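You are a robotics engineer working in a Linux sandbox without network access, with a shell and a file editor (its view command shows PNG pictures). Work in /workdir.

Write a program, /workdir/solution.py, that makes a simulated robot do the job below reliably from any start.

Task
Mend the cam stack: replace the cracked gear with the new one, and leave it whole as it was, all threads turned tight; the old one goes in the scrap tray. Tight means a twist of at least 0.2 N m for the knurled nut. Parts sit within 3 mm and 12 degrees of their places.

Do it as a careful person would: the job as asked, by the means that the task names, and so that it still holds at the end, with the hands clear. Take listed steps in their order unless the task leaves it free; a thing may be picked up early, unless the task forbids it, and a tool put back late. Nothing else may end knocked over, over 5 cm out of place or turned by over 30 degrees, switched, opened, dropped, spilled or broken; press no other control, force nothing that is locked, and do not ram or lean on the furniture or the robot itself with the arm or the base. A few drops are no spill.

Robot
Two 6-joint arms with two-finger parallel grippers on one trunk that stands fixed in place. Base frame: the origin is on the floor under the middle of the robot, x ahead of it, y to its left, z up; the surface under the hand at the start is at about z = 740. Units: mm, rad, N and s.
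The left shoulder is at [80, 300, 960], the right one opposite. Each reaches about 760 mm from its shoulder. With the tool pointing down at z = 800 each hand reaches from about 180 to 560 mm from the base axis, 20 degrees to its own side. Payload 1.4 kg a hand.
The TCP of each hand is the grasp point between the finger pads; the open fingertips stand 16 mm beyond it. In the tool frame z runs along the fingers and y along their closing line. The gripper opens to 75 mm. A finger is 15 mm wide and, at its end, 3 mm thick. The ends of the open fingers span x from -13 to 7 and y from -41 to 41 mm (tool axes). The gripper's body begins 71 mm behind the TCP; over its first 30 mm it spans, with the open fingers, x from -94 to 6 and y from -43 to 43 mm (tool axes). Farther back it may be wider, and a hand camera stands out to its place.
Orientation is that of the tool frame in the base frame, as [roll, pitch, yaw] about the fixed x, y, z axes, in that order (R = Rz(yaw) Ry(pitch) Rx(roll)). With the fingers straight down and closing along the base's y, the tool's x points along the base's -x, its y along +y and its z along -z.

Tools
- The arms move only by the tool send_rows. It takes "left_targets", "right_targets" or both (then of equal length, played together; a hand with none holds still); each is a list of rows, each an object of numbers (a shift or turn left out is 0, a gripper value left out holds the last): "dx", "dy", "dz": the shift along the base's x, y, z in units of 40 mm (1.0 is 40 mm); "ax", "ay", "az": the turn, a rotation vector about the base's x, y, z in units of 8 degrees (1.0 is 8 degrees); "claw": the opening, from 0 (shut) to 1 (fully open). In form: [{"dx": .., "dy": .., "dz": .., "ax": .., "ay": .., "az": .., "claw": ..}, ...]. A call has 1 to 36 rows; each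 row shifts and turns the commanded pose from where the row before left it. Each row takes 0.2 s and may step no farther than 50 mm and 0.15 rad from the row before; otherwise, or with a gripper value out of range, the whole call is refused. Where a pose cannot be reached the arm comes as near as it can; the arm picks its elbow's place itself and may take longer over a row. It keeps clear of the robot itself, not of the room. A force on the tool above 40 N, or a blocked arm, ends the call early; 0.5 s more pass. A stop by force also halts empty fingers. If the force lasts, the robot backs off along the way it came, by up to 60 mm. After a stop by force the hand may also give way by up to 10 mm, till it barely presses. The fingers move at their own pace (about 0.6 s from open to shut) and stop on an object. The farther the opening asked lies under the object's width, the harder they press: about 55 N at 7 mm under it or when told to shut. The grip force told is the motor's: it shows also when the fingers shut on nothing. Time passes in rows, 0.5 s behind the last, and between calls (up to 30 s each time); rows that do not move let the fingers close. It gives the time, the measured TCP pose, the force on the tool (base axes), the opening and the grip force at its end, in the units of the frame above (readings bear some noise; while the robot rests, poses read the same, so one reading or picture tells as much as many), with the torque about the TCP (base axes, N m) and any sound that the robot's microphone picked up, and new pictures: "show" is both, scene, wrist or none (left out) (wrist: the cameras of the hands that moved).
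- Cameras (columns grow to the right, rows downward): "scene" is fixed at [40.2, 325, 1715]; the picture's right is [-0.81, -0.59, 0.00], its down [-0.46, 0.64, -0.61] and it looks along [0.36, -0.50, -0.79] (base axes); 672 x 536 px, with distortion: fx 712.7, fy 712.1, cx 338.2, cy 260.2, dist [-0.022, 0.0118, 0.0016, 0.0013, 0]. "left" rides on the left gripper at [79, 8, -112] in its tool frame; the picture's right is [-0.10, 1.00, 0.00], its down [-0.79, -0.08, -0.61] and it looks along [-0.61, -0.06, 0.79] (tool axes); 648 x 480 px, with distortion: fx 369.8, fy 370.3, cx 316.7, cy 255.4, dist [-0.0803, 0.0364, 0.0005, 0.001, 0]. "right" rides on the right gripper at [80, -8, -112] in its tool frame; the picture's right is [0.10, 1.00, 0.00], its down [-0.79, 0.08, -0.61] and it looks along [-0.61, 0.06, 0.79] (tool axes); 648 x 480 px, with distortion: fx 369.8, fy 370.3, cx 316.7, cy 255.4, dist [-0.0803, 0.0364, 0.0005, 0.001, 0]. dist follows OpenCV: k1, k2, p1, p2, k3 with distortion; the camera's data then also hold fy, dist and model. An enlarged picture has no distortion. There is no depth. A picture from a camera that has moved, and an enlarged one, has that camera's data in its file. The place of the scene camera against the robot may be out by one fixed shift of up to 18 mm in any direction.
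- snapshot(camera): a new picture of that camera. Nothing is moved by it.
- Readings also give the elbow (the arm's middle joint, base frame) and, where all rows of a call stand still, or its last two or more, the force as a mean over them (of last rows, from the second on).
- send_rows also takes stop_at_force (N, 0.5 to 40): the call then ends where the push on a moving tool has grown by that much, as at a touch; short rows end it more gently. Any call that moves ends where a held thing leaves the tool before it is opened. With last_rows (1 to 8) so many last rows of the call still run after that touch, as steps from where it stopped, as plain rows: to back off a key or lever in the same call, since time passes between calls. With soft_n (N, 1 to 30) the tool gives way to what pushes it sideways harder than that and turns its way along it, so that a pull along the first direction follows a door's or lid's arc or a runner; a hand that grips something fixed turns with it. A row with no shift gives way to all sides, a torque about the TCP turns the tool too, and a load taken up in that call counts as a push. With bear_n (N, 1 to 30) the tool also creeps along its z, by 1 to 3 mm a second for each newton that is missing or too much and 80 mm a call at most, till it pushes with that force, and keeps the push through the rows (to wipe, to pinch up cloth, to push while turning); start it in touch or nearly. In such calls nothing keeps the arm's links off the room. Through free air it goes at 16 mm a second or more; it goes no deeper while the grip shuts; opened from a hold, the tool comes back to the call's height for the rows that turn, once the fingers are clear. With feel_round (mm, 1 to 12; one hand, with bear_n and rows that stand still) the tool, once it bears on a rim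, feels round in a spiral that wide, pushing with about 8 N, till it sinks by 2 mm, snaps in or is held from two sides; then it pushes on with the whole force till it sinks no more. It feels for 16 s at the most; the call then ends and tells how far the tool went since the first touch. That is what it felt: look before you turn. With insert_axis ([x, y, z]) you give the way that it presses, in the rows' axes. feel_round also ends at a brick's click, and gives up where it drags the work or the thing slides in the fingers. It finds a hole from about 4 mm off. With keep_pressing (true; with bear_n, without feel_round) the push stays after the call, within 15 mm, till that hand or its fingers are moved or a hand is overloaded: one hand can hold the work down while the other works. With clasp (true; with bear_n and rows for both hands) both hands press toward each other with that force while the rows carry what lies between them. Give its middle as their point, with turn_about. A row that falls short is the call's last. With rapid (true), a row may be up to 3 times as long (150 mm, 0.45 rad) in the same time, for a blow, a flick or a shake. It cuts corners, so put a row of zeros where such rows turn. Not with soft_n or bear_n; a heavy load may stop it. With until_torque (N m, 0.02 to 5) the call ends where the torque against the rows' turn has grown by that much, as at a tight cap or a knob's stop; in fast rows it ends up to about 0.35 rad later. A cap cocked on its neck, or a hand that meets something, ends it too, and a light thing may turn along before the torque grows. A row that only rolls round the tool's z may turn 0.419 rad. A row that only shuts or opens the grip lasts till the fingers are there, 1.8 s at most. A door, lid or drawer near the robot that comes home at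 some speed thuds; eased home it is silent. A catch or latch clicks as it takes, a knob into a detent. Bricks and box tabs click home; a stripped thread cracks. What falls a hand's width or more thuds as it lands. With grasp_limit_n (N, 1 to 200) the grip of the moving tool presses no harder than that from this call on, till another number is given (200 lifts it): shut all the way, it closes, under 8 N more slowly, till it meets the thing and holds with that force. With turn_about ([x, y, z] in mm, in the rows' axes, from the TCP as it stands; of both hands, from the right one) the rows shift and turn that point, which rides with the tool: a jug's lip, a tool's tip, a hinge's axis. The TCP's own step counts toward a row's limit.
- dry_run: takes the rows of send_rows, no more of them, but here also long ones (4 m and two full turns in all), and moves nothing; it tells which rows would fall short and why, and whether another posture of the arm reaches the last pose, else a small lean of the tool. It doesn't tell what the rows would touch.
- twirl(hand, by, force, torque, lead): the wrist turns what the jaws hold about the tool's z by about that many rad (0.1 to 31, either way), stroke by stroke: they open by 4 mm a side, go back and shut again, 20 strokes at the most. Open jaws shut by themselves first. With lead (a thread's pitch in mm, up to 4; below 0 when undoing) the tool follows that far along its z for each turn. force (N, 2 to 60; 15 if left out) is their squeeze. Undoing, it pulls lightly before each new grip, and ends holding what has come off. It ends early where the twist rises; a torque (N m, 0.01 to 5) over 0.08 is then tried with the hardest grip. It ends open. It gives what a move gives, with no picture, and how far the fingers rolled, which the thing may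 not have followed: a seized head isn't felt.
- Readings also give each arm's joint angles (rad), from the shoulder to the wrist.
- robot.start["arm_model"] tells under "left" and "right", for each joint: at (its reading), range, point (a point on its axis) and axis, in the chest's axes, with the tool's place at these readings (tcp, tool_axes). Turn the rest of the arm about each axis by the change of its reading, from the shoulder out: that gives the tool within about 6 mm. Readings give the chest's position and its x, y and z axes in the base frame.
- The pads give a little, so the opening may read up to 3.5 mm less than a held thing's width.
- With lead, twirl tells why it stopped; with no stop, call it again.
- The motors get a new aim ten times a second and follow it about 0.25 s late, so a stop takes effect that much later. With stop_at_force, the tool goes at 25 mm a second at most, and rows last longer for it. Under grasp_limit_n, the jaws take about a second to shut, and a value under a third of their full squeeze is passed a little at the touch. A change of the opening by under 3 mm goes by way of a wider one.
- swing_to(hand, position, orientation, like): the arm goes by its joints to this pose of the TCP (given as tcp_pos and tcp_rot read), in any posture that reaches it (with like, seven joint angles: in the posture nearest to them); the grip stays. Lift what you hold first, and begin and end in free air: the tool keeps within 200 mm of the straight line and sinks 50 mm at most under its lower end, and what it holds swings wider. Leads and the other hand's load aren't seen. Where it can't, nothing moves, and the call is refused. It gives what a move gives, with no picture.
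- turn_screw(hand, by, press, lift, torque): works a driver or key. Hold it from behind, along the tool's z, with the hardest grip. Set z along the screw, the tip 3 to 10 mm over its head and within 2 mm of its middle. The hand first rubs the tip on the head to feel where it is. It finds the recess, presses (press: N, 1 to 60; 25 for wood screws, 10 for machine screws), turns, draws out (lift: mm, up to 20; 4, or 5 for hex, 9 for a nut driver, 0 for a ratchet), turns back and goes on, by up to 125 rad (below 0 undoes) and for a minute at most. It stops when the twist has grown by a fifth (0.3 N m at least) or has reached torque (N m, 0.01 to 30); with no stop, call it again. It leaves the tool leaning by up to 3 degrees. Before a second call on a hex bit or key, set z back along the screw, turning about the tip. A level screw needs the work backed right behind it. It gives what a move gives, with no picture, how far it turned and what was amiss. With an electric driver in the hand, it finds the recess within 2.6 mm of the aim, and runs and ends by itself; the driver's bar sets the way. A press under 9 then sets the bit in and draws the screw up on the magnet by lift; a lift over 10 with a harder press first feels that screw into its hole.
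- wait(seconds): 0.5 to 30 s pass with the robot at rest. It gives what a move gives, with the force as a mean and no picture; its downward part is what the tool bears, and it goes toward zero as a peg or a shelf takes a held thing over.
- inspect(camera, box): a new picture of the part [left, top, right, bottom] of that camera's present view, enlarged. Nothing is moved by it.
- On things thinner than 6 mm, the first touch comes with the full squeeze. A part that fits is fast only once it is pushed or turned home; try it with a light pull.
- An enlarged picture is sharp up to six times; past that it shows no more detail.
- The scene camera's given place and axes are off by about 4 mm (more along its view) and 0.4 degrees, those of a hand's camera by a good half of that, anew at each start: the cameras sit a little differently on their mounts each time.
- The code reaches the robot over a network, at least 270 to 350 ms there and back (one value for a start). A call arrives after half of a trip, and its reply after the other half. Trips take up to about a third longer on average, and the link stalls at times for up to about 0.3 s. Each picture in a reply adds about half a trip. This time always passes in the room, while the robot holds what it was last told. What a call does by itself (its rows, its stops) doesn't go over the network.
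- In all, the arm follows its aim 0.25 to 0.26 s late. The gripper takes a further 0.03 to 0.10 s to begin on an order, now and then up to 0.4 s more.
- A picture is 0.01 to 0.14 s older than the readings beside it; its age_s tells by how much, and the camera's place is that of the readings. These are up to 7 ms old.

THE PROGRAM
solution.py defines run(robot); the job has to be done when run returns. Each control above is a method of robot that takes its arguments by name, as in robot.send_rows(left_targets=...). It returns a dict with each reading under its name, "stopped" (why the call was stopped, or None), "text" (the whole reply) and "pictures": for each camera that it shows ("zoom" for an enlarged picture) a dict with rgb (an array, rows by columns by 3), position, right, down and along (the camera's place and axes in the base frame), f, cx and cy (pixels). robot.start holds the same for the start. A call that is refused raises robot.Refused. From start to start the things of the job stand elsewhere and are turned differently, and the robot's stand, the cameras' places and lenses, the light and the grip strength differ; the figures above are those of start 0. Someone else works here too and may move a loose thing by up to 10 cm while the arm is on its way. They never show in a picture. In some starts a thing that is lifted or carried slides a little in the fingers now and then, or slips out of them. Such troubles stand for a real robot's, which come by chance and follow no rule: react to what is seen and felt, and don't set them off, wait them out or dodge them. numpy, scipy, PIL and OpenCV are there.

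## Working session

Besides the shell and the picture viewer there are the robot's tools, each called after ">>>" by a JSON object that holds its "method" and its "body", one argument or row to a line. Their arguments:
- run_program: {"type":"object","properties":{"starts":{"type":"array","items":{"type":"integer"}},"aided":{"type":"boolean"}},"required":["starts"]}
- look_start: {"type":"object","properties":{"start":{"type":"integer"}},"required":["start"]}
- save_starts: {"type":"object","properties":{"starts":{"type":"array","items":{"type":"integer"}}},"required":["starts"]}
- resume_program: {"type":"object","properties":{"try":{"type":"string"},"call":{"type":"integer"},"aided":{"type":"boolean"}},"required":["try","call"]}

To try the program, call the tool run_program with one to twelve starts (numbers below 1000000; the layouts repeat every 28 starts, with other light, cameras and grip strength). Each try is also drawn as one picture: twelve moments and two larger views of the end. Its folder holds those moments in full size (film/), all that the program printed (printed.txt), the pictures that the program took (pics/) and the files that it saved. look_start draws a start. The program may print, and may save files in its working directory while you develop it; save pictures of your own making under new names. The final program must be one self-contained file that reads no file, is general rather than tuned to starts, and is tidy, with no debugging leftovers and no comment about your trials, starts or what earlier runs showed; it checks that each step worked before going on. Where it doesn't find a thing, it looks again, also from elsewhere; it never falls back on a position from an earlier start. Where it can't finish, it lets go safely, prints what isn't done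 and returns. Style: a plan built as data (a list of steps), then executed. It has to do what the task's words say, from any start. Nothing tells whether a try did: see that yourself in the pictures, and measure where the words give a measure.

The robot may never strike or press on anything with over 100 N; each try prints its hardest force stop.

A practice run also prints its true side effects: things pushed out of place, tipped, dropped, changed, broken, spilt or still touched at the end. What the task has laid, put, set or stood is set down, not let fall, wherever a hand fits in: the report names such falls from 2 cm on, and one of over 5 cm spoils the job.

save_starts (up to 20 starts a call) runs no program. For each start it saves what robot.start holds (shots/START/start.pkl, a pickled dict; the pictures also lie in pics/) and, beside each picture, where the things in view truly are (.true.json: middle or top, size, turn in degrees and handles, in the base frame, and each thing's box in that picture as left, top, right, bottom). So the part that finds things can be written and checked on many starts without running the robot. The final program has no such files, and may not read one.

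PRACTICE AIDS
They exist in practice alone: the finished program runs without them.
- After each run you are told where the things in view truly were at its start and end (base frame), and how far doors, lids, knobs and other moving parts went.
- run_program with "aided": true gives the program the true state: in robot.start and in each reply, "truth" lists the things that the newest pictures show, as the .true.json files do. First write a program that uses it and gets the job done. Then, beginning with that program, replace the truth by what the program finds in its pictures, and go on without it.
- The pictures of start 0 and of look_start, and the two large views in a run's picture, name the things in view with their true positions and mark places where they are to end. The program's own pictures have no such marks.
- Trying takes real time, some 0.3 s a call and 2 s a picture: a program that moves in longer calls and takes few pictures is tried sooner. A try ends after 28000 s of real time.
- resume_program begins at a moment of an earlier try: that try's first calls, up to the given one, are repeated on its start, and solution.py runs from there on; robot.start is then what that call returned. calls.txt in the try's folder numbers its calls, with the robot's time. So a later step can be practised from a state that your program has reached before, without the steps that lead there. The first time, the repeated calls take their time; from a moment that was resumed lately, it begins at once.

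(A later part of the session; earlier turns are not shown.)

>>> {"method": "run_program", "body": {
  "starts": [215,212,103,211,228,229,230,231],
  "aided": true
}}

```text
start 215: the program ran to its end; ended at 548 s after 308 calls; force stops 0; side effects: none; picture: runs/039_start215/film.png
truly, at the start (base frame, mm): new gear middle [437.0, 25.0, 748.0], turned -55.0 degrees; pattern cam middle [514.0, -180.0, 795.0], turned -90.0 degrees; pattern cam middle [514.0, -181.0, 805.0], turned -90.0 degrees; pattern cam middle [514.0, -180.0, 815.0], turned -90.0 degrees; pattern cam middle [514.0, -180.0, 825.0], turned -90.0 degrees; pattern cam middle [514.0, -180.0, 835.0], turned -90.0 degrees; pattern cam middle [514.0, -181.0, 845.0], turned -90.0 degrees; pressure plate middle [514.0, -180.0, 854.0], turned -90.0 degrees; knurled nut middle [514.0, -180.0, 865.0], turned -90.0 degrees; cracked gear middle [514.0, -180.0, 782.0], turned -90.0 degrees; scrap top [583.0, 3.0, 744.0], turned -86.0 degrees; top end bell middle [499.0, 200.0, 764.0], turned -90.0 degrees; studded end bell middle [474.0, 515.0, 800.0], turned -90.0 degrees; thick washer middle [469.0, 93.0, 744.0], turned -90.0 degrees; thumb nut middle [599.0, 260.0, 747.0], turned -90.0 degrees; thick washer middle [524.0, 93.0, 744.0], turned -90.0 degrees
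truly, at the end (base frame, mm): new gear middle [437.0, 25.0, 748.0], turned -55.0 degrees; pattern cam middle [514.0, -180.0, 795.0], turned -89.0 degrees; pattern cam middle [514.0, -182.0, 805.0], turned -89.0 degrees; pattern cam middle [514.0, -180.0, 815.0], turned -89.0 degrees; pattern cam middle [379.0, -306.0, 745.0], turned -92.0 degrees; pattern cam middle [420.0, -229.0, 745.0], turned -11.0 degrees; pattern cam middle [425.0, -400.0, 763.0], turned 20.0 degrees; pressure plate middle [448.0, -339.0, 744.0], turned -80.0 degrees; knurled nut middle [462.0, -286.0, 747.0], turned -97.0 degrees; cracked gear middle [514.0, -180.0, 782.0], turned -89.0 degrees; scrap top [583.0, 3.0, 744.0], turned -86.0 degrees; top end bell middle [499.0, 200.0, 764.0], turned -90.0 degrees; studded end bell middle [474.0, 515.0, 800.0], turned -90.0 degrees; scrap tray middle [583.0, 3.0, 751.0], turned -86.0 degrees; thick washer middle [469.0, 93.0, 744.0], turned -90.0 degrees; thumb nut middle [599.0, 260.0, 747.0], turned -90.0 degrees
FLIP ora [ -18. -109.  745.] t0 held [ -87. -220.  763.] t88 end [ -89. -220.  763.] t90
right: the orange cam is nowhere to be seen
FLIP bla [-118.  -76.  745.] t0 held [-117.  -75.  764.] t89 end [-105.  -76.  762.] t90
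right: the black cam is nowhere to be seen
FLIP gre [-136. -159.  745.] t0 held [-115.  -74.  770.] t90 end [-94. -49. 745.] t0
END t 548 wall 661

start 212: the program ran to its end; ended at 690 s after 376 calls; force stops 0; side effects: none; picture: runs/039_start212/film.png
truly, at the start (base frame, mm): new gear middle [408.0, 110.0, 748.0], turned 171.0 degrees; pattern cam middle [464.0, -80.0, 795.0], turned -90.0 degrees; pattern cam middle [464.0, -81.0, 805.0], turned -90.0 degrees; pattern cam middle [464.0, -80.0, 815.0], turned -90.0 degrees; pattern cam middle [464.0, -80.0, 825.0], turned -90.0 degrees; pattern cam middle [464.0, -80.0, 835.0], turned -90.0 degrees; pattern cam middle [464.0, -81.0, 845.0], turned -90.0 degrees; pressure plate middle [464.0, -80.0, 854.0], turned -90.0 degrees; knurled nut middle [464.0, -80.0, 865.0], turned -90.0 degrees; cracked gear middle [464.0, -80.0, 782.0], turned -90.0 degrees; scrap top [559.0, 43.0, 744.0], turned -107.0 degrees; top end bell middle [449.0, 300.0, 764.0], turned -90.0 degrees; thick washer middle [419.0, 193.0, 744.0], turned -90.0 degrees; thick washer middle [474.0, 193.0, 744.0], turned -90.0 degrees; thumb nut middle [549.0, 300.0, 747.0], turned -90.0 degrees; brush cartridge middle [549.0, 240.0, 750.0], turned -90.0 degrees
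truly, at the end (base frame, mm): new gear middle [408.0, 110.0, 748.0], turned 171.0 degrees; pattern cam middle [464.0, -80.0, 795.0], turned -89.0 degrees; pattern cam middle [464.0, -81.0, 805.0], turned -89.0 degrees; pattern cam middle [464.0, -80.0, 815.0], turned -89.0 degrees; pattern cam middle [465.0, -190.0, 745.0], turned -91.0 degrees; pattern cam middle [372.0, -146.0, 762.0], turned -130.0 degrees; pattern cam middle [367.0, -103.0, 745.0], turned 25.0 degrees; pressure plate middle [395.0, -241.0, 744.0], turned -79.0 degrees; knurled nut middle [397.0, -189.0, 747.0], turned 173.0 degrees; cracked gear middle [464.0, -80.0, 782.0], turned -89.0 degrees; scrap top [559.0, 43.0, 744.0], turned -107.0 degrees; top end bell middle [449.0, 300.0, 764.0], turned -90.0 degrees; thick washer middle [419.0, 193.0, 744.0], turned -90.0 degrees; scrap tray middle [559.0, 43.0, 751.0], turned -107.0 degrees; thick washer middle [474.0, 193.0, 744.0], turned -90.0 degrees; thumb nut middle [549.0, 360.0, 747.0], turned -90.0 degrees
FLIP ora [-118.  -94.  745.] t0 held [-99. -50. 764.] t90 end [-95. -50. 763.] t90
right: the orange cam is nowhere to be seen
FLIP bla [   2. -110.  745.] t0 held [-93. -63. 764.] t107 end [-82. -75. 745.] t180
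FLIP bla [-121.  -93.  745.] t180 end [-121.  -93.  745.] t180
right: there is no room to turn the black cam over
right: the black cam is not where it seemed to be
FLIP bla [-121.  -92.  745.] t180 end [-121.  -92.  745.] t180
right: there is no room to turn the black cam over
FLIP bla [-116.  -98.  745.] t180 held [-92. -65. 762.] t92 end [-92. -66. 762.] t90
FLIP gre [-134. -177.  745.] t0 end [-92. -66. 762.] t90
flip: there is no room to turn the green cam over
END t 690 wall 865

start 103: the program ran to its end; ended at 546 s after 297 calls; force stops 0; side effects: none; picture: runs/039_start103/film.png
truly, at the start (base frame, mm): new gear middle [437.0, 25.0, 748.0], turned -55.0 degrees; pattern cam middle [514.0, -180.0, 795.0], turned -90.0 degrees; pattern cam middle [514.0, -181.0, 805.0], turned -90.0 degrees; pattern cam middle [514.0, -180.0, 815.0], turned -90.0 degrees; pattern cam middle [514.0, -180.0, 825.0], turned -90.0 degrees; pattern cam middle [514.0, -180.0, 835.0], turned -90.0 degrees; pattern cam middle [514.0, -181.0, 845.0], turned -90.0 degrees; pressure plate middle [514.0, -180.0, 854.0], turned -90.0 degrees; knurled nut middle [514.0, -180.0, 865.0], turned -90.0 degrees; cracked gear middle [514.0, -180.0, 782.0], turned -90.0 degrees; scrap top [583.0, 3.0, 744.0], turned -86.0 degrees; top end bell middle [499.0, 200.0, 764.0], turned -90.0 degrees; thick washer middle [469.0, 93.0, 744.0], turned -90.0 degrees; studded end bell middle [474.0, 515.0, 800.0], turned -90.0 degrees; thumb nut middle [599.0, 260.0, 747.0], turned -90.0 degrees; thick washer middle [524.0, 93.0, 744.0], turned -90.0 degrees
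truly, at the end (base frame, mm): new gear middle [437.0, 25.0, 748.0], turned -55.0 degrees; pattern cam middle [514.0, -180.0, 795.0], turned -89.0 degrees; pattern cam middle [514.0, -181.0, 805.0], turned -89.0 degrees; pattern cam middle [514.0, -180.0, 815.0], turned -89.0 degrees; pattern cam middle [451.0, -334.0, 763.0], turned 21.0 degrees; pattern cam middle [450.0, -368.0, 762.0], turned 24.0 degrees; pattern cam middle [437.0, -404.0, 745.0], turned -15.0 degrees; pressure plate middle [396.0, -290.0, 744.0], turned -88.0 degrees; knurled nut middle [447.0, -288.0, 747.0], turned -110.0 degrees; cracked gear middle [514.0, -180.0, 782.0], turned -89.0 degrees; scrap top [583.0, 3.0, 744.0], turned -86.0 degrees; top end bell middle [499.0, 200.0, 764.0], turned -90.0 degrees; studded end bell middle [474.0, 515.0, 800.0], turned -90.0 degrees; scrap tray middle [583.0, 3.0, 751.0], turned -86.0 degrees; thick washer middle [469.0, 93.0, 744.0], turned -90.0 degrees; thumb nut middle [599.0, 260.0, 747.0], turned -90.0 degrees
FLIP ora [ -67. -161.  745.] t0 held [ -82. -188.  766.] t88 end [ -80. -187.  763.] t90
right: the orange cam is nowhere to be seen
FLIP bla [   0. -108.  745.] t0 held [ -70. -189.  764.] t92 end [ -64. -188.  762.] t90
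right: the black cam is nowhere to be seen
FLIP gre [-119.  -39.  745.] t0 held [ -55. -152.  764.] t89 end [ -63. -154.  763.] t90
right: the green cam is nowhere to be seen
END t 546 wall 646

start 211: the program ran to its end; ended at 517 s after 291 calls; force stops 0; side effects: none; picture: runs/039_start211/film.png
truly, at the start (base frame, mm): new gear middle [438.0, -90.0, 748.0], turned 112.0 degrees; pattern cam middle [514.0, -180.0, 795.0], turned -90.0 degrees; pattern cam middle [514.0, -181.0, 805.0], turned -90.0 degrees; pattern cam middle [514.0, -180.0, 815.0], turned -90.0 degrees; pattern cam middle [514.0, -180.0, 825.0], turned -90.0 degrees; pattern cam middle [514.0, -180.0, 835.0], turned -90.0 degrees; pattern cam middle [514.0, -181.0, 845.0], turned -90.0 degrees; pressure plate middle [514.0, -180.0, 854.0], turned -90.0 degrees; knurled nut middle [514.0, -180.0, 865.0], turned -90.0 degrees; cracked gear middle [514.0, -180.0, 782.0], turned -90.0 degrees; scrap top [555.0, -33.0, 744.0], turned -78.0 degrees; top end bell middle [499.0, 200.0, 764.0], turned -90.0 degrees; thick washer middle [469.0, 93.0, 744.0], turned -90.0 degrees; studded end bell middle [474.0, 515.0, 800.0], turned -90.0 degrees; thumb nut middle [599.0, 260.0, 747.0], turned -90.0 degrees; thick washer middle [524.0, 93.0, 744.0], turned -90.0 degrees
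truly, at the end (base frame, mm): new gear middle [438.0, -90.0, 748.0], turned 112.0 degrees; pattern cam middle [514.0, -180.0, 795.0], turned -90.0 degrees; pattern cam middle [515.0, -181.0, 805.0], turned -93.0 degrees; pattern cam middle [515.0, -180.0, 815.0], turned -100.0 degrees; pattern cam middle [369.0, -329.0, 763.0], turned -14.0 degrees; pattern cam middle [395.0, -256.0, 745.0], turned -91.0 degrees; pattern cam middle [425.0, -398.0, 763.0], turned 20.0 degrees; pressure plate middle [445.0, -340.0, 744.0], turned -80.0 degrees; knurled nut middle [457.0, -285.0, 747.0], turned 158.0 degrees; cracked gear middle [514.0, -180.0, 782.0], turned -90.0 degrees; scrap top [555.0, -33.0, 744.0], turned -78.0 degrees; scrap tray middle [555.0, -33.0, 751.0], turned -78.0 degrees; top end bell middle [499.0, 200.0, 764.0], turned -90.0 degrees; studded end bell middle [474.0, 515.0, 800.0], turned -90.0 degrees; thick washer middle [469.0, 93.0, 744.0], turned -90.0 degrees; thumb nut middle [599.0, 260.0, 747.0], turned -90.0 degrees
FLIP ora [ -17. -110.  745.] t0 held [ -88. -219.  763.] t88 end [ -89. -218.  763.] t90
right: the orange cam is nowhere to be seen
FLIP bla [-117.  -75.  745.] t0 held [-116.  -72.  764.] t94 end [-107. -107.  745.] t0
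FLIP gre [-134. -162.  745.] t0 held [-138. -152.  765.] t88 end [-145. -149.  763.] t90
right: the green cam is nowhere to be seen
END t 517 wall 645

start 228: the program ran to its end; ended at 456 s after 261 calls; force stops 0; side effects: none; picture: runs/039_start228/film.png
truly, at the start (base frame, mm): new gear middle [402.0, 39.0, 748.0], turned 121.0 degrees; pattern cam middle [464.0, -80.0, 795.0], turned -90.0 degrees; pattern cam middle [464.0, -81.0, 805.0], turned -90.0 degrees; pattern cam middle [464.0, -80.0, 815.0], turned -90.0 degrees; pattern cam middle [464.0, -80.0, 825.0], turned -90.0 degrees; pattern cam middle [464.0, -80.0, 835.0], turned -90.0 degrees; pattern cam middle [464.0, -81.0, 845.0], turned -90.0 degrees; pressure plate middle [464.0, -80.0, 854.0], turned -90.0 degrees; knurled nut middle [464.0, -80.0, 865.0], turned -90.0 degrees; cracked gear middle [464.0, -80.0, 782.0], turned -90.0 degrees; scrap top [577.0, 101.0, 744.0], turned -83.0 degrees; top end bell middle [449.0, 300.0, 764.0], turned -90.0 degrees; thick washer middle [419.0, 193.0, 744.0], turned -90.0 degrees; thick washer middle [474.0, 193.0, 744.0], turned -90.0 degrees; thumb nut middle [549.0, 300.0, 747.0], turned -90.0 degrees; brush cartridge middle [549.0, 240.0, 750.0], turned -90.0 degrees
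truly, at the end (base frame, mm): new gear middle [402.0, 39.0, 748.0], turned 121.0 degrees; pattern cam middle [464.0, -80.0, 795.0], turned -89.0 degrees; pattern cam middle [464.0, -82.0, 805.0], turned -89.0 degrees; pattern cam middle [464.0, -80.0, 815.0], turned -89.0 degrees; pattern cam middle [464.0, -190.0, 745.0], turned -88.0 degrees; pattern cam middle [407.0, -308.0, 762.0], turned -41.0 degrees; pattern cam middle [346.0, -174.0, 745.0], turned -88.0 degrees; pressure plate middle [397.0, -240.0, 744.0], turned -81.0 degrees; knurled nut middle [396.0, -189.0, 747.0], turned 171.0 degrees; cracked gear middle [464.0, -80.0, 782.0], turned -89.0 degrees; scrap top [577.0, 101.0, 744.0], turned -83.0 degrees; top end bell middle [449.0, 300.0, 764.0], turned -90.0 degrees; thick washer middle [419.0, 193.0, 744.0], turned -90.0 degrees; thick washer middle [474.0, 193.0, 744.0], turned -90.0 degrees; thumb nut middle [549.0, 360.0, 747.0], turned -90.0 degrees; thumb nut middle [549.0, 300.0, 747.0], turned -90.0 degrees
set the pressure plate aside: the fingers came to the wrong height on the pressure plate
FLIP ora [-119.  -94.  745.] t0 end [-135. -176.  745.] t0
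flip: there is no room to turn the orange cam over
FLIP bla [   0. -109.  745.] t0 held [ -61. -225.  763.] t88 end [ -57. -228.  762.] t90
right: the black cam is nowhere to be seen
FLIP gre [-135. -176.  745.] t0 end [-118.  -94.  745.] t0
flip: there is no room to turn the green cam over
END t 456 wall 553

start 229: the program ran to its end; ended at 487 s after 280 calls; force stops 0; side effects: none; picture: runs/039_start229/film.png
truly, at the start (base frame, mm): new gear middle [316.0, 49.0, 748.0], turned 124.0 degrees; pattern cam middle [464.0, -80.0, 795.0], turned -90.0 degrees; pattern cam middle [464.0, -81.0, 805.0], turned -90.0 degrees; pattern cam middle [464.0, -80.0, 815.0], turned -90.0 degrees; pattern cam middle [464.0, -80.0, 825.0], turned -90.0 degrees; pattern cam middle [464.0, -80.0, 835.0], turned -90.0 degrees; pattern cam middle [464.0, -81.0, 845.0], turned -90.0 degrees; pressure plate middle [464.0, -80.0, 854.0], turned -90.0 degrees; knurled nut middle [464.0, -80.0, 865.0], turned -90.0 degrees; cracked gear middle [464.0, -80.0, 782.0], turned -90.0 degrees; scrap top [532.0, 90.0, 744.0], turned -116.0 degrees; top end bell middle [449.0, 300.0, 764.0], turned -90.0 degrees; thick washer middle [419.0, 193.0, 744.0], turned -90.0 degrees; thick washer middle [474.0, 193.0, 744.0], turned -90.0 degrees; thumb nut middle [549.0, 300.0, 747.0], turned -90.0 degrees; brush cartridge middle [549.0, 240.0, 750.0], turned -90.0 degrees
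truly, at the end (base frame, mm): new gear middle [333.0, -46.0, 748.0], turned 131.0 degrees; pattern cam middle [464.0, -80.0, 795.0], turned -89.0 degrees; pattern cam middle [464.0, -82.0, 805.0], turned -89.0 degrees; pattern cam middle [464.0, -80.0, 815.0], turned -89.0 degrees; pattern cam middle [447.0, -190.0, 745.0], turned -91.0 degrees; pattern cam middle [363.0, -154.0, 762.0], turned -130.0 degrees; pattern cam middle [458.0, -296.0, 745.0], turned 13.0 degrees; pressure plate middle [395.0, -241.0, 744.0], turned -81.0 degrees; knurled nut middle [394.0, -189.0, 747.0], turned -67.0 degrees; cracked gear middle [464.0, -80.0, 782.0], turned -89.0 degrees; scrap top [532.0, 90.0, 744.0], turned -116.0 degrees; top end bell middle [449.0, 300.0, 764.0], turned -90.0 degrees; thick washer middle [419.0, 193.0, 744.0], turned -90.0 degrees; thick washer middle [474.0, 193.0, 744.0], turned -90.0 degrees; scrap tray middle [532.0, 90.0, 751.0], turned -116.0 degrees; thumb nut middle [549.0, 360.0, 747.0], turned -90.0 degrees
FLIP ora [ -17. -111.  745.] t0 held [ -22. -185.  763.] t88 end [ -23. -184.  763.] t90
right: the orange cam is nowhere to be seen
FLIP bla [-121.  -75.  745.] t0 held [-93. -65. 764.] t90 end [-101.  -74.  762.] t90
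right: the black cam is nowhere to be seen
FLIP gre [-137. -160.  745.] t0 end [-101.  -74.  762.] t90
flip: there is no room to turn the green cam over
END t 487 wall 628

start 230: the program ran to its end; ended at 578 s after 305 calls; force stops 1, the hardest at 40 N; side effects: cs cam green is still touched; picture: runs/039_start230/film.png
truly, at the start (base frame, mm): new gear middle [366.0, 8.0, 748.0], turned -87.0 degrees; pattern cam middle [464.0, -80.0, 795.0], turned -90.0 degrees; pattern cam middle [464.0, -81.0, 805.0], turned -90.0 degrees; pattern cam middle [464.0, -80.0, 815.0], turned -90.0 degrees; pattern cam middle [464.0, -80.0, 825.0], turned -90.0 degrees; pattern cam middle [464.0, -80.0, 835.0], turned -90.0 degrees; pattern cam middle [464.0, -81.0, 845.0], turned -90.0 degrees; pressure plate middle [464.0, -80.0, 854.0], turned -90.0 degrees; knurled nut middle [464.0, -80.0, 865.0], turned -90.0 degrees; cracked gear middle [464.0, -80.0, 782.0], turned -90.0 degrees; scrap top [590.0, 5.0, 744.0], turned -63.0 degrees; top end bell middle [449.0, 300.0, 764.0], turned -90.0 degrees; thick washer middle [419.0, 193.0, 744.0], turned -90.0 degrees; thick washer middle [474.0, 193.0, 744.0], turned -90.0 degrees; thumb nut middle [549.0, 300.0, 747.0], turned -90.0 degrees; brush cartridge middle [549.0, 240.0, 750.0], turned -90.0 degrees
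truly, at the end (base frame, mm): new gear middle [366.0, 8.0, 748.0], turned -87.0 degrees; pattern cam middle [464.0, -80.0, 795.0], turned -89.0 degrees; pattern cam middle [464.0, -81.0, 805.0], turned -89.0 degrees; pattern cam middle [464.0, -80.0, 815.0], turned -89.0 degrees; pattern cam middle [237.0, -290.0, 927.0], turned -92.0 degrees; pattern cam middle [322.0, -237.0, 745.0], turned -115.0 degrees; pattern cam middle [373.0, -305.0, 765.0], turned -56.0 degrees; pressure plate middle [344.0, -173.0, 744.0], turned -80.0 degrees; knurled nut middle [396.0, -190.0, 747.0], turned -146.0 degrees; cracked gear middle [464.0, -80.0, 782.0], turned -89.0 degrees; scrap top [590.0, 5.0, 744.0], turned -63.0 degrees; top end bell middle [449.0, 300.0, 764.0], turned -90.0 degrees; thick washer middle [419.0, 193.0, 744.0], turned -90.0 degrees; thick washer middle [474.0, 193.0, 744.0], turned -90.0 degrees; thumb nut middle [549.0, 360.0, 747.0], turned -90.0 degrees; thumb nut middle [549.0, 300.0, 747.0], turned -90.0 degrees
41]
left_elbow: [99.0, 305.2, 1223.0]
righ
clear the hand: right hand out of reach, approached as far as the arm can
!!!!! OUT OF REACH time: 571.1
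left_tcp_pos: [300.9, 339.5, 1030.8]
left_tcp_rot: [3.136, 0.004, 3.135]
left_ft_force: [-0.1, -0.3, 0.4]
left_torque: [0.03, 0.02, 0.01]
left_finger_gap: 75.2
left_grip_force: 0.0
left_joint angles: [-0.134, 0.072, 0.0, 1.548, 1.518, 1.576, -0.141]
left_elbow: [99.0, 305.2, 1223.0]
righ
clear the hand: right hand out of reach, approached as far as the arm can
!!!!! OUT OF REACH time: 572.4
left_tcp_pos: [300.9, 339.5, 1030.8]
left_tcp_rot: [3.136, 0.004, 3.135]
left_ft_force: [0.1, -0.3, 0.7]
left_torque: [0.05, 0.04, -0.01]
left_finger_gap: 75.2
left_grip_force: 0.0
left_joint angles: [-0.134, 0.072, 0.0, 1.548, 1.518, 1.576, -0.141]
left_elbow: [99.0, 305.2, 1223.0]
righ
clear the hand: right hand out of reach, approached as far as the arm can
!!!!! OUT OF REACH time: 573.7
left_tcp_pos: [300.9, 339.5, 1030.8]
left_tcp_rot: [3.136, 0.004, 3.135]
left_ft_force: [-0.4, -0.7, -0.1]
left_torque: [0.0, 0.0, 0.0]
left_finger_gap: 75.2
left_grip_force: 0.1
left_joint angles: [-0.134, 0.072, 0.0, 1.548, 1.518, 1.576, -0.141]
left_elbow: [99.0, 305.2, 1223.0]
right_
clear the hand: right hand out of reach, approached as far as the arm can
!!!!! OUT OF REACH time: 575.0
left_tcp_pos: [300.9, 339.5, 1030.8]
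left_tcp_rot: [3.136, 0.004, 3.135]
left_ft_force: [0.0, 0.1, 0.3]
left_torque: [0.0, -0.02, 0.0]
left_finger_gap: 75.2
left_grip_force: 0.0
left_joint angles: [-0.134, 0.072, 0.0, 1.548, 1.518, 1.576, -0.141]
left_elbow: [99.0, 305.2, 1223.0]
right_t
clear the hand: right hand out of reach, approached as far as the arm can
!!!!! OUT OF REACH time: 576.4
left_tcp_pos: [300.9, 339.5, 1030.8]
left_tcp_rot: [3.136, 0.004, 3.135]
left_ft_force: [0.0, -0.3, 0.0]
left_torque: [0.02, 0.0, -0.05]
left_finger_gap: 75.2
left_grip_force: 0.0
left_joint angles: [-0.134, 0.072, 0.0, 1.548, 1.518, 1.576, -0.141]
left_elbow: [99.0, 305.2, 1223.0]
right
clear the hand: right hand out of reach, approached as far as the arm can
!!!!! OUT OF REACH time: 577.7
left_tcp_pos: [300.9, 339.5, 1030.8]
left_tcp_rot: [3.136, 0.004, 3.135]
left_ft_force: [-0.9, 0.3, 0.5]
left_torque: [-0.03, -0.01, 0.0]
left_finger_gap: 75.2
left_grip_force: 0.0
left_joint angles: [-0.134, 0.072, 0.0, 1.548, 1.518, 1.576, -0.141]
left_elbow: [99.0, 305.2, 1223.0]
righ
clear the hand: right hand out of reach, approached as far as the arm can
END t 578 wall 683

start 231: the program ran to its end; ended at 463 s after 261 calls; force stops 0; side effects: none; picture: runs/039_start231/film.png
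truly, at the start (base frame, mm): new gear middle [343.0, -22.0, 748.0], turned -28.0 degrees; pattern cam middle [464.0, -80.0, 795.0], turned -90.0 degrees; pattern cam middle [464.0, -81.0, 805.0], turned -90.0 degrees; pattern cam middle [464.0, -80.0, 815.0], turned -90.0 degrees; pattern cam middle [464.0, -80.0, 825.0], turned -90.0 degrees; pattern cam middle [464.0, -80.0, 835.0], turned -90.0 degrees; pattern cam middle [464.0, -81.0, 845.0], turned -90.0 degrees; pressure plate middle [464.0, -80.0, 854.0], turned -90.0 degrees; knurled nut middle [464.0, -80.0, 865.0], turned -90.0 degrees; cracked gear middle [464.0, -80.0, 782.0], turned -90.0 degrees; scrap top [611.0, 47.0, 744.0], turned -60.0 degrees; top end bell middle [449.0, 300.0, 764.0], turned -90.0 degrees; thick washer middle [419.0, 193.0, 744.0], turned -90.0 degrees; thick washer middle [474.0, 193.0, 744.0], turned -90.0 degrees; thumb nut middle [549.0, 300.0, 747.0], turned -90.0 degrees; brush cartridge middle [549.0, 240.0, 750.0], turned -90.0 degrees
truly, at the end (base frame, mm): new gear middle [343.0, -22.0, 748.0], turned -28.0 degrees; pattern cam middle [464.0, -80.0, 795.0], turned -88.0 degrees; pattern cam middle [464.0, -81.0, 805.0], turned -88.0 degrees; pattern cam middle [464.0, -80.0, 815.0], turned -88.0 degrees; pattern cam middle [345.0, -241.0, 745.0], turned -92.0 degrees; pattern cam middle [397.0, -255.0, 762.0], turned 56.0 degrees; pattern cam middle [352.0, -170.0, 745.0], turned -96.0 degrees; pressure plate middle [446.0, -190.0, 744.0], turned -80.0 degrees; knurled nut middle [394.0, -190.0, 747.0], turned 175.0 degrees; cracked gear middle [464.0, -80.0, 782.0], turned -88.0 degrees; scrap top [611.0, 47.0, 744.0], turned -60.0 degrees; top end bell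 middle [449.0, 300.0, 764.0], turned -90.0 degrees; thick washer middle [419.0, 193.0, 744.0], turned -90.0 degrees; thick washer middle [474.0, 193.0, 744.0], turned -90.0 degrees; thumb nut middle [549.0, 360.0, 747.0], turned -90.0 degrees; thumb nut middle [549.0, 300.0, 747.0], turned -90.0 degrees
FLIP ora [-119.  -95.  745.] t0 end [-134. -178.  745.] t0
flip: there is no room to turn the orange cam over
FLIP bla [ -67. -177.  745.] t0 held [ -70. -179.  774.] t92 end [ -67. -175.  762.] t90
right: the black cam is nowhere to be seen
FLIP gre [-134. -178.  745.] t0 end [-112.  -90.  745.] t0
flip: there is no room to turn the green cam over
END t 462 wall 578
```

```bash
cd /workdir; grep -a -v "^left_\|^righ\|^!!!" runs/039_start230/out.txt | grep -a -v "learn\|wide\|look$" | tail -75 | cut -c1-210 | head -62
```

```text
     free [ -51. -161.] False
  265 t500 send n10   -> tip [-218.9 -208.7  925. ] h 25.1 lean 45.0 lead [0. 0. 0.] gap 47.4 F [ 0. -0.  1.] Mz 0.06 right hand out of reach, approached as far as the arm can
let go: right hand out of reach, approached as far as the arm can
  266 t503 send n8   -> tip [ -60.8 -169.6  832.9] h 53.3 lean 44.4 lead [2.8 1.9 4.5] gap 47.4 F [ 1.  0. -0.] Mz -0.04 
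  267 t504 send n3   -> tip [ -56.2 -165.   797.2] h 55.0 lean 45.3 lead [-0.8  1.9  1.3] gap 47.4 F [ 0. -1.  1.] Mz -0.04 
     green cam held spot 0.15  NONE at [ -62.9 -170.3  802.4] [ 0.1 -0.  32.7]
     green cam held spot 0.15  NONE at [ -62.9 -170.3  802.4] [ 0.1 -0.  32.7]
     free [ -51. -161.] False
  269 t509 send n10   -> tip [-219.3 -208.8  923.2] h 25.0 lean 45.0 lead [0. 0. 0.] gap 47.4 F [1. 2. 1.] Mz -0.04 right hand out of reach, approached as far as the arm can
let go: right hand out of reach, approached as far as the arm can
  270 t512 send n8   -> tip [ -58.8 -170.7  825.4] h 53.7 lean 44.7 lead [1.1 2.9 0.2] gap 47.4 F [ 1. -0.  1.] Mz -0.07 
  271 t513 send n3   -> tip [ -59.6 -164.8  794.9] h 54.8 lean 45.1 lead [ 0.   2.6 -0.4] gap 47.4 F [-0.  0.  1.] Mz -0.05 
     green cam held spot 0.16  NONE at [ -66.  -170.1  800.3] [ 0.2  0.3 32.6]
     green cam held spot 0.16  NONE at [ -66.  -170.1  800.3] [ 0.2  0.3 32.6]
     free [ -51. -161.] False
rig
  273 t517 send n10   -> tip [-218.2 -207.9  921.7] h 25.3 lean 44.6 lead [0. 0. 0.] gap 47.4 F [ 0.  1. -0.] Mz -0.01 right hand out of reach, approached as far as the arm can
let go: right hand out of reach, approached as far as the arm can
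  274 t520 send n8   -> tip [ -60.3 -171.2  811.8] h 53.3 lean 44.9 lead [2.5 3.5 1.6] gap 47.4 F [-2.  1. -0.] Mz -0.05 
  275 t521 send n2   -> tip [ -58.6 -164.7  796.9] h 54.5 lean 44.8 lead [ 0.4  2.9 -1.1] gap 47.4 F [ 0. -1.  0.] Mz -0.04 
     green cam held spot 0.16  NONE at [ -65.1 -170.   802.2] [ 0.2  0.5 32.5]
     green cam held spot 0.16  NONE at [ -65.1 -170.   802.2] [ 0.2  0.5 32.5]
     free [ -51. -161.] False
r
  277 t526 send n10   -> tip [-218.1 -209.5  922.6] h 24.6 lean 45.1 lead [0. 0. 0.] gap 47.4 F [1. 0. 2.] Mz 0.00 right hand out of reach, approached as far as the arm can
let go: right hand out of reach, approached as far as the arm can
  278 t528 send n8   -> tip [ -61.6 -170.4  836.2] h 53.1 lean 44.6 lead [3.7 2.6 1.2] gap 47.4 F [-1.  0.  1.] Mz -0.02 
  279 t530 send n3   -> tip [ -56.8 -165.2  796.3] h 55.3 lean 45.1 lead [ 0.   2.8 -1.1] gap 47.4 F [-0. -0.  0.] Mz -0.02 
     green cam held spot 0.16  NONE at [ -63.7 -170.7  801.7] [-0.2  0.1 32.8]
     green cam held spot 0.16  NONE at [ -63.7 -170.7  801.7] [-0.2  0.1 32.8]
     free [ -51. -161.] False
  281 t534 send n10   -> tip [-219.6 -207.2  924.9] h 25.1 lean 44.9 lead [0. 0. 0.] gap 47.4 F [ 0. -0.  1.] Mz 0.02 right hand out of reach, approached as far as the arm can
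let go: right hand out of reach, approached as far as the arm can
  282 t536 send n8   -> tip [ -61.5 -171.2  824.5] h 53.1 lean 44.4 lead [3.6 3.2 1. ] gap 47.4 F [-1.  1.  0.] Mz -0.02 
  283 t538 send n3   -> tip [ -57.4 -165.9  796.3] h 55.3 lean 45.3 lead [ 0.5  3.9 -1.1] gap 47.4 F [-3.  2. -0.] Mz -0.02 
     green cam held spot 0.16  NONE at [ -65.4 -170.3  800.3] [-0.   0.1 32.8]
     green cam held spot 0.16  NONE at [ -65.4 -170.3  800.3] [-0.   0.1 32.8]
     free [ -51. -161.] False
  285 t542 send n10   -> tip [-219.3 -210.6  924.5] h 25.1 lean 44.8 lead [0. 0. 0.] gap 47.4 F [1. 1. 1.] Mz 0.01 right hand out of reach, approached as far as the arm can
  286 t545 send n7   -> tip [ -61.9 -168.1  846.8] h 52.9 lean 44.3 lead [3.8 0.6 2.6] gap 47.4 F [-1.  0.  1.] Mz -0.04 
  287 t546 send n4   -> tip [ -57.3 -164.6  796.2] h 55.1 lean 45.3 lead [0.6 0.4 0.3] gap 47.4 F [-0.  0.  0.] Mz 0.04 
     green cam held spot 0.16  NONE at [ -64.  -170.   801.7] [ 0.2  0.  33. ]
     green cam held spot 0.16  NONE at [ -64.  -170.   801.7] [ 0.2  0.  33. ]
     free [ -51. -161.] False
  289 t550 send n10   -> tip [-219.4 -208.   922.7] h 24.9 lean 44.8 lead [0. 0. 0.] gap 47.4 F [0. 1. 0.] Mz 0.00 right hand out of reach, approached as far as the arm can
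  290 t553 send n8   -> tip [ -61.2 -170.7  836.3] h 53.0 lean 44.7 lead [3.4 2.9 1.2] gap 47.4 F [-1.  0. -1.] Mz 0.01 
  291 t555 send n3   -> tip [ -56.7 -164.7  796.7] h 55.2 lean 45.2 lead [-0.3  2.5 -1.5] gap 47.4 F [ 0. -1.  0.] Mz -0.01 
     green cam held spot 0.15  NONE at [ -63.2 -170.1  802.1] [-0.1 -0.  32.6]
     green cam held spot 0.15  NONE at [ -63.2 -170.1  802.1] [-0.1 -0.  32.6]
     free [ -51. -161.] False
  293 t559 send n10   -> tip [-218.9 -209.5  924.9] h 25.2 lean 45.2 lead [0. 0. 0.] gap 47.4 F [1. 1. 2.] Mz 0.00 right hand out of reach, approached as far as the arm can
  294 t561 send n7   -> tip [ -62.2 -169.6  848.2] h 53.1 lean 44.3 lead [4.2 1.8 1.2] gap 47.4 F [-2. -1.  1.] Mz 0.01 
  295 t563 send n4   -> tip [ -56.7 -164.5  796.1] h 54.5 lean 45.4 lead [ 0.4  1.4 -1. ] gap 47.4 F [ 1. -2.  0.] Mz -0.01 
     green cam held spot 0.14  NONE at [ -63.4 -169.8  801.6] [ 0.4 -0.1 32.4]
     green cam held spot 0.14  NONE at [ -63.4 -169.8  801.6] [ 0.4 -0.1 32.4]
     free [ -51. -161.] False
  297 t567 send n10   -> tip [-218.  -207.6  923.2] h 24.6 lean 45.1 lead [0. 0. 0.] gap 47.4 F [1. 1. 0.] Mz 0.04 right hand out of reach, approached as far as the arm can
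=== -1 clear the hand  call 297 t 567 wall 674
  298 t568 send n11   -> tip [-218.3 -207.4  922.5] h 21.8 lean 43.3 lead [0. 0. 0.] gap 47.4 F [-1.  0. -2.] Mz 0.02 right hand out of reach, approached as far as the arm can
clear the hand: right hand out of reach, approached as far as the arm can
  299 t570 send n10   -> tip [-218.3 -207.5  922.4] h 21.8 lean 43.2 lead [0. 0. 0.] gap 47.4 F [-0.  0. -1.] Mz 0.00 right hand out of reach, approached as far as the arm can
clear the hand: right hand out of reach, approached as far as the arm can
```

```bash
cd /workdir; grep -a "^     S \|^===" runs/039_start211/out.txt | cut -c1-150; grep -a "^     S " runs/038_start211/out.txt | cut -c1-150
```

```text
=== 0 move the other hand aside  call 0 t 0 wall 0
=== 1 find the stack  call 1 t 3 wall 2
=== 2 find the new gear  call 14 t 22 wall 29
=== 3 find the scrap tray  call 18 t 30 wall 41
=== 4 unscrew the nut  call 22 t 36 wall 51
     S 105 -80 -82 -82 -82 -89 -89 -89 -89 xyz 0,0,865 0,0,854 0,-1,845 0,0,835
     S -56 -80 -82 -82 -82 -89 -89 -89 -89 xyz 0,0,866 0,0,854 0,-1,845 0,0,835
     S 144 -80 -82 -82 -82 -89 -89 -89 -89 xyz 0,0,867 0,0,854 0,-1,845 0,0,835
     S -17 -80 -82 -82 -82 -89 -89 -89 -89 xyz 0,0,867 0,0,854 0,-1,845 0,0,835
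     S -177 -80 -82 -82 -82 -89 -89 -89 -89 xyz 0,0,868 0,0,854 0,-1,845 0,0,835
     S 21 -80 -82 -82 -82 -89 -89 -89 -89 xyz 0,0,869 0,0,854 0,-1,845 0,0,835
     S -139 -80 -82 -82 -82 -89 -89 -89 -89 xyz 0,0,870 0,0,854 0,-1,845 0,0,835
     S 60 -80 -82 -82 -82 -89 -89 -89 -89 xyz 0,0,870 0,0,854 0,-1,845 0,0,835
     S -101 -80 -82 -82 -82 -89 -89 -89 -89 xyz 0,0,871 0,0,854 0,-1,845 0,0,835
     S 98 -80 -82 -82 -82 -89 -89 -89 -89 xyz 0,0,872 0,0,854 0,-1,845 0,0,835
     S -61 -80 -82 -82 -82 -89 -89 -89 -89 xyz 0,0,872 0,0,854 0,-1,845 0,0,835
=== 5 set the nut aside  call 87 t 184 wall 265
=== 6 set the pressure plate aside  call 97 t 201 wall 283
=== 7 set cam 6 aside  call 114 t 226 wall 311
=== 8 set cam 5 aside  call 134 t 256 wall 338
=== 9 set cam 4 aside  call 155 t 287 wall 366
=== -1 clear the hand  call 288 t 512 wall 641
     S 105 -80 -81 -81 -81 -89 -89 -89 -89 xyz 0,0,865 0,0,854 0,-1,845 0,0,835
     S -56 -80 -81 -81 -81 -89 -89 -89 -89 xyz 0,0,866 0,0,854 0,-1,845 0,0,835
     S 143 -80 -81 -81 -81 -89 -89 -89 -89 xyz 0,0,867 0,0,854 0,-1,845 0,0,835
     S -18 -80 -81 -81 -81 -89 -89 -89 -89 xyz 0,0,867 0,0,854 0,-1,845 0,0,835
     S -178 -80 -81 -81 -81 -89 -89 -89 -89 xyz 0,0,868 0,0,854 0,-1,845 0,0,835
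     S 21 -80 -81 -81 -81 -89 -89 -89 -89 xyz 0,0,869 0,0,854 0,-1,845 0,0,835
     S -140 -80 -81 -81 -81 -89 -89 -89 -89 xyz 0,0,870 0,0,854 0,-1,845 0,0,835
     S 60 -80 -81 -81 -81 -89 -89 -89 -89 xyz 0,0,870 0,0,854 0,-1,845 0,0,835
     S -102 -80 -81 -81 -81 -89 -89 -89 -89 xyz 0,0,871 0,0,854 0,-1,845 0,0,835
     S 98 -80 -81 -81 -81 -89 -89 -89 -89 xyz 0,0,872 0,0,854 0,-1,845 0,0,835
     S -62 -80 -81 -81 -81 -89 -89 -89 -89 xyz 0,0,872 0,0,854 0,-1,845 0,0,835
```

```bash
cd /workdir; grep -a -n "send\|FLIP\|flip\|right:" runs/039_start230/out.txt | grep -a -B32 -m1 "out of reach" | cut -c1-230; echo; awk '/^=== 9/,/flip/' runs/039_start211/out.txt | cut -c1-170 | grep -av "learn\|look$"| head -30;  grep -a -n "tip \[ *-\?[0-9]\{1,2\}\.[0-9]* *-\?[0-9]\{1,2\}\.[0-9]* *[78]" runs/039_start211/out.txt | tail -5 | cut -c1-170
```

```text
376:  216 t408 send n2   -> tip [-199.9 -189.8  930.1] h -14.8 lean 9.7 lead [-0.6  0.8 -1.1] gap 62.8 F [ 1. -1.  0.] Mz 0.04 
380:  218 t411 send n7   -> tip [ -55.  -174.5  798.2] h -0.4 lean 9.7 lead [ 1.3  1.5 -0.9] gap 62.8 F [-3.  0.  0.] Mz -0.02 
381:  219 t413 send n2 claw 75  -> tip [ -54.2 -174.3  797.8] h -0.4 lean 9.8 lead [ 0.6  0.6 -0.6] gap 74.9 F [-1. -0. -0.] Mz 0.00 
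382:  220 t414 send n2   -> tip [ -52.2 -173.7  797.8] h 0.2 lean 10.1 lead [-0.8  1.3 -1.4] gap 74.9 F [2. 0. 0.] Mz -0.07 
386:  222 t418 send n6   -> tip [   7.9 -185.5  930.4] h -14.0 lean 9.7 lead [ 1.4 -1.9 -0.9] gap 74.9 F [-0.  0.  1.] Mz 0.03 
387:  223 t419 send n2   -> tip [  10.7 -190.1  930.1] h -15.2 lean 10.1 lead [ 1.5 -1.6 -1.1] gap 74.9 F [-2.  0.  0.] Mz 0.04 
391:  225 t423 send n10   -> tip [-99.4  87.  930.6] h 14.9 lean 9.5 lead [ 0.9  0.9 -1.2] gap 74.9 F [-2. -2. -1.] Mz 0.03 
392:  226 t425 send n2   -> tip [-98.7  89.5 930.1] h 15.0 lean 9.9 lead [ 0.2  2.  -1.3] gap 74.9 F [-2. -2. -1.] Mz 0.01 
396:  228 t428 send n5   -> tip [-198.6   90.1  930.1] h 15.1 lean 9.3 lead [-1.5  0.1  0. ] gap 74.9 F [2. 1. 0.] Mz 0.06 
397:  229 t429 send n2   -> tip [-200.7   89.1  930. ] h 14.8 lean 10.2 lead [-0.6  0.8  0.2] gap 74.9 F [1. 2. 0.] Mz 0.04 
401:  231 t433 send n8   -> tip [  8.8  94.  932.1] h 14.3 lean 18.8 lead [-0.  -1.3 -1.6] gap 74.9 F [4. 2. 1.] Mz 0.02 
402:  232 t435 send n2   -> tip [  8.7  89.2 928. ] h 14.3 lean 18.1 lead [ 0.9 -0.7  4.4] gap 74.9 F [3. 2. 1.] Mz -0.07 
406:right: the black cam is nowhere to be seen
407:  234 t438 send n2 claw 68  -> tip [  9.2  89.3 930.6] h 14.2 lean 18.6 lead [ 0.4 -0.6  1.8] gap 69.0 F [-2. -1. -1.] Mz -0.05 
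408:     flip
409:  235 t441 send n8   -> tip [  23.3 -123.5  848.9] h 24.6 lean 44.5 lead [-0.5 -0.2  1.3] gap 67.7 F [ 2. -0. -1.] Mz -0.02 
410:  236 t443 send n2 claw 63  -> tip [  22.1 -124.3  847.9] h 24.8 lean 44.6 lead [0.6 0.5 2.1] gap 65.8 F [-0.  0.  1.] Mz -0.01 
411:  237 t444 send n4   -> tip [  23.9 -123.6  779.8] h 25.0 lean 44.8 lead [-2.  -0.2 -3.3] gap 62.4 F [-1. -0.  2.] Mz 0.01 
414:  239 t447 send n6   -> tip [  23.3 -124.4  744.1] h 24.8 lean 45.4 lead [-2.   0.2 -4.7] gap 62.4 F [-4. -3.  5.] Mz -0.06 
415:  240 t448 send n2   -> tip [  23.4 -124.4  744.1] h 25.0 lean 45.4 lead [-0.6  1.2 -5.3] gap 62.8 F [-4. -0.  7.] Mz -0.09 
416:  241 t450 send n2   -> tip [  23.6 -124.5  743.7] h 24.9 lean 45.0 lead [-1.1  1.5 -6.6] gap 62.6 F [-8. -2. 11.] Mz -0.27 
417:  242 t452 send n3 claw 0 {'grasp_limit_n': 35} -> tip [  25.3 -124.3  744.5] h 25.0 lean 45.2 lead [-1.7  0.3 -2.8] gap 47.1 F [-0.  0.  0.] Mz -0.03 
418:  243 t456 send n17   -> tip [-101.4 -159.5  813.2] h -22.4 lean 39.2 lead [-0.3 -0.1  0.7] gap 47.1 F [-2.  1.  0.] Mz 0.04 
419:  244 t458 send n3   -> tip [-101.7 -161.2  772.3] h -25.2 lean 42.0 lead [ 0.1 -0.5 -1.1] gap 47.1 F [-3.  0.  1.] Mz 0.05 
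420:  245 t460 send n4   -> tip [-102.9 -160.5  767.6] h -25.7 lean 43.1 lead [  0.9  -1.  -13.9] gap 47.1 F [-2.  0.  5.] Mz 0.05 
421:  246 t461 send n3   -> tip [-105.  -159.9  766.5] h -25.9 lean 43.9 lead [  1.8  -1.8 -25.4] gap 47.1 F [-1. -1.  6.] Mz 0.01 
422:  247 t462 send n1  {'grasp_limit_n': 5} -> tip [-105.2 -159.8  766.5] h -26.0 lean 44.0 lead [  1.5  -1.6 -25.1] gap 47.5 F [0. 0. 7.] Mz 0.00 
423:  248 t465 send n8   -> tip [ -95.2 -163.8  754.7] h -25.4 lean 43.5 lead [0. 0. 0.] gap 47.4 F [ 2. -1. -0.] Mz 0.01 stopped in row 8 (right hand): the force on the tool passed its limit at 40 N (the readings are from after t
425:FLIP gre [  19. -125.  745.] t0 end [ -92. -165.  762.] t132
426:flip: stopped in row 8 (right hand): the force on the tool passed its limit at 40 N (the readings are from after the stop); the commanded pose is now the measured one
428:  250 t470 send n18   -> tip [ -58.  -165.8  792.5] h 54.6 lean 44.8 lead [-0.1  0.6  3.4] gap 47.4 F [ 2. -0. -1.] Mz -0.04 
429:  251 t471 send n2   -> tip [ -57.7 -165.7  796.8] h 55.1 lean 45.2 lead [-0.4  1.5  2.6] gap 47.4 F [ 2.  0. -1.] Mz 0.06 
445:  253 t476 send n10   -> tip [-218.4 -209.   921.2] h 25.7 lean 45.3 lead [0. 0. 0.] gap 47.4 F [-1. -1. -0.] Mz 0.05 right hand out of reach, approached as far as the arm can

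=== 9 set cam 4 aside  call 155 t 287 wall 366
  156 t291 send n9   -> tip [ -0.   -1.4 890.9] h -35.0 lean 10.2 lead [ 0.2  0.3 -4.5] gap 62.5 F [-8. -3. -2.] Mz -0.01 
  157 t292 send n3   -> tip [  0.3  -0.1 845.1] h -35.0 lean 10.4 lead [-0.2  0.5 -3.1] gap 62.5 F [ 0. -1.  1.] Mz 0.03 
     green cam thr spot 0.80 n 263 share 0.85 [  0.    0.3 829.9] [0.1 0.  8.5] d [ 0.   0.3 -0.1] TRUE off [ 0.   0.4 -0.1] yaw 1 tilt 0
  159 t295 send n4   -> tip [ -1.1  -0.3 821.4] h -35.0 lean 9.6 lead [-0.6  0.5 -3.8] gap 62.5 F [-1. -1.  2.] Mz -0.02 
  160 t297 send n3   -> tip [ -0.3  -0.1 822.1] h -35.0 lean 10.1 lead [1.  1.6 3.9] gap 62.5 F [ 5.  1. -1.] Mz -0.02 
  161 t298 send n2   -> tip [ -0.1   0.6 824.7] h -35.0 lean 9.9 lead [0.3 1.  0.1] gap 62.5 F [-3. -1. -0.] Mz 0.03 
  162 t300 send n3 claw 0 {'grasp_limit_n': 35} -> tip [  0.5   0.1 825.9] h -35.0 lean 10.0 lead [-0.3  0.9 -0.3] gap 44.3 F [-1. -0. -0.] Mz -0.02 
     green cam thr spot 0.53 n 186 share 0.83 [  0.3   0.6 830. ] [ 0.1  0.  10.6] d [ 0.3  0.6 -0. ] TRUE off [-0.7 -0.4 -0. ] yaw 1 tilt 0
     DEPTH 4.2 green cam shaft True
  164 t303 send n9   -> tip [  1.2  -0.3 888. ] h -35.0 lean 10.2 lead [-0.3  1.   2.7] gap 44.3 F [7. 3. 1.] Mz -0.03 
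  165 t306 send n8   -> tip [-113.4 -179.   860.7] h -44.8 lean 10.3 lead [-1.8 -0.5  1.3] gap 44.3 F [ 1. -1. -1.] Mz -0.02 
  166 t307 send n4   -> tip [-117.7 -180.   791.7] h -45.0 lean 10.3 lead [-1.6 -0.3 -3.7] gap 44.3 F [0. 1. 1.] Mz 0.01 
     green cam held spot 0.72 n 302 share 0.89 [-118.  -179.5  796. ] [-0.3 -0.1  0.5] d [ 0.1 -0.1 -0. ] TRUE off [ 0.  -0.5 -0. ] yaw 0 tilt 0
     free [-136. -161.] True
  168 t309 send n3   -> tip [-135.8 -162.4  790.1] h -44.7 lean 9.7 lead [-0.1  0.1  0. ] gap 44.3 F [ 1. -0.  0.] Mz -0.01 
  169 t310 send n2   -> tip [-137.  -160.2  770.3] h -45.2 lean 9.9 lead [-1.2 -0.5 -2.9] gap 44.3 F [ 0. -1.  1.] Mz 0.05 
  170 t312 send n5   -> tip [-135.  -161.9  745.6] h -44.9 lean 9.9 lead [-2.4 -0.1 -3.5] gap 44.3 F [ 0. -0.  2.] Mz 0.00 
  171 t314 send n2 claw 63  -> tip [-134.9 -161.9  744.8] h -44.9 lean 10.2 lead [-2.3 -0.3 -2.5] gap 63.4 F [ 0. -0. -0.] Mz 0.00 
  172 t315 send n4   -> tip [-135.7 -161.9  785.3] h -44.9 lean 10.2 lead [1.5 0.5 2.6] gap 63.4 F [-1.  1. -1.] Mz 0.03 
     green cam rest spot 0.80 n 363 share 0.87 [-134.3 -160.7  750. ] [-0.   0.   0.5] d [ 0.8  0.9 -0. ] TRUE off [-0.4  0.3 -0. ] yaw 1 tilt 0
     flip
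292:  160 t297 send n3   -> tip [ -0.3  -0.1 822.1] h -35.0 lean 10.1 lead [1.  1.6 3.9] gap 62.5 F [ 5.  1. -1.] Mz -0.02 
293:  161 t298 send n2   -> tip [ -0.1   0.6 824.7] h -35.0 lean 9.9 lead [0.3 1.  0.1] gap 62.5 F [-3. -1. -0.] Mz 0.03 
294:  162 t300 send n3 claw 0 {'grasp_limit_n': 35} -> tip [  0.5   0.1 825.9] h -35.0 lean 10.0 lead [-0.3  0.9 -0.3] gap 44.3 F [-1. -0. -0.] Mz -0.02 
300:  164 t303 send n9   -> tip [  1.2  -0.3 888. ] h -35.0 lean 10.2 lead [-0.3  1.   2.7] gap 44.3 F [7. 3. 1.] Mz -0.03 
489:  288 t512 send n2 claw 68  -> tip [ 11.2  89.7 929.5] h 14.5 lean 22.3 lead [-0.1 -1.   3.5] gap 68.3 F [ 1.  1. -0.] Mz -0.01 
```

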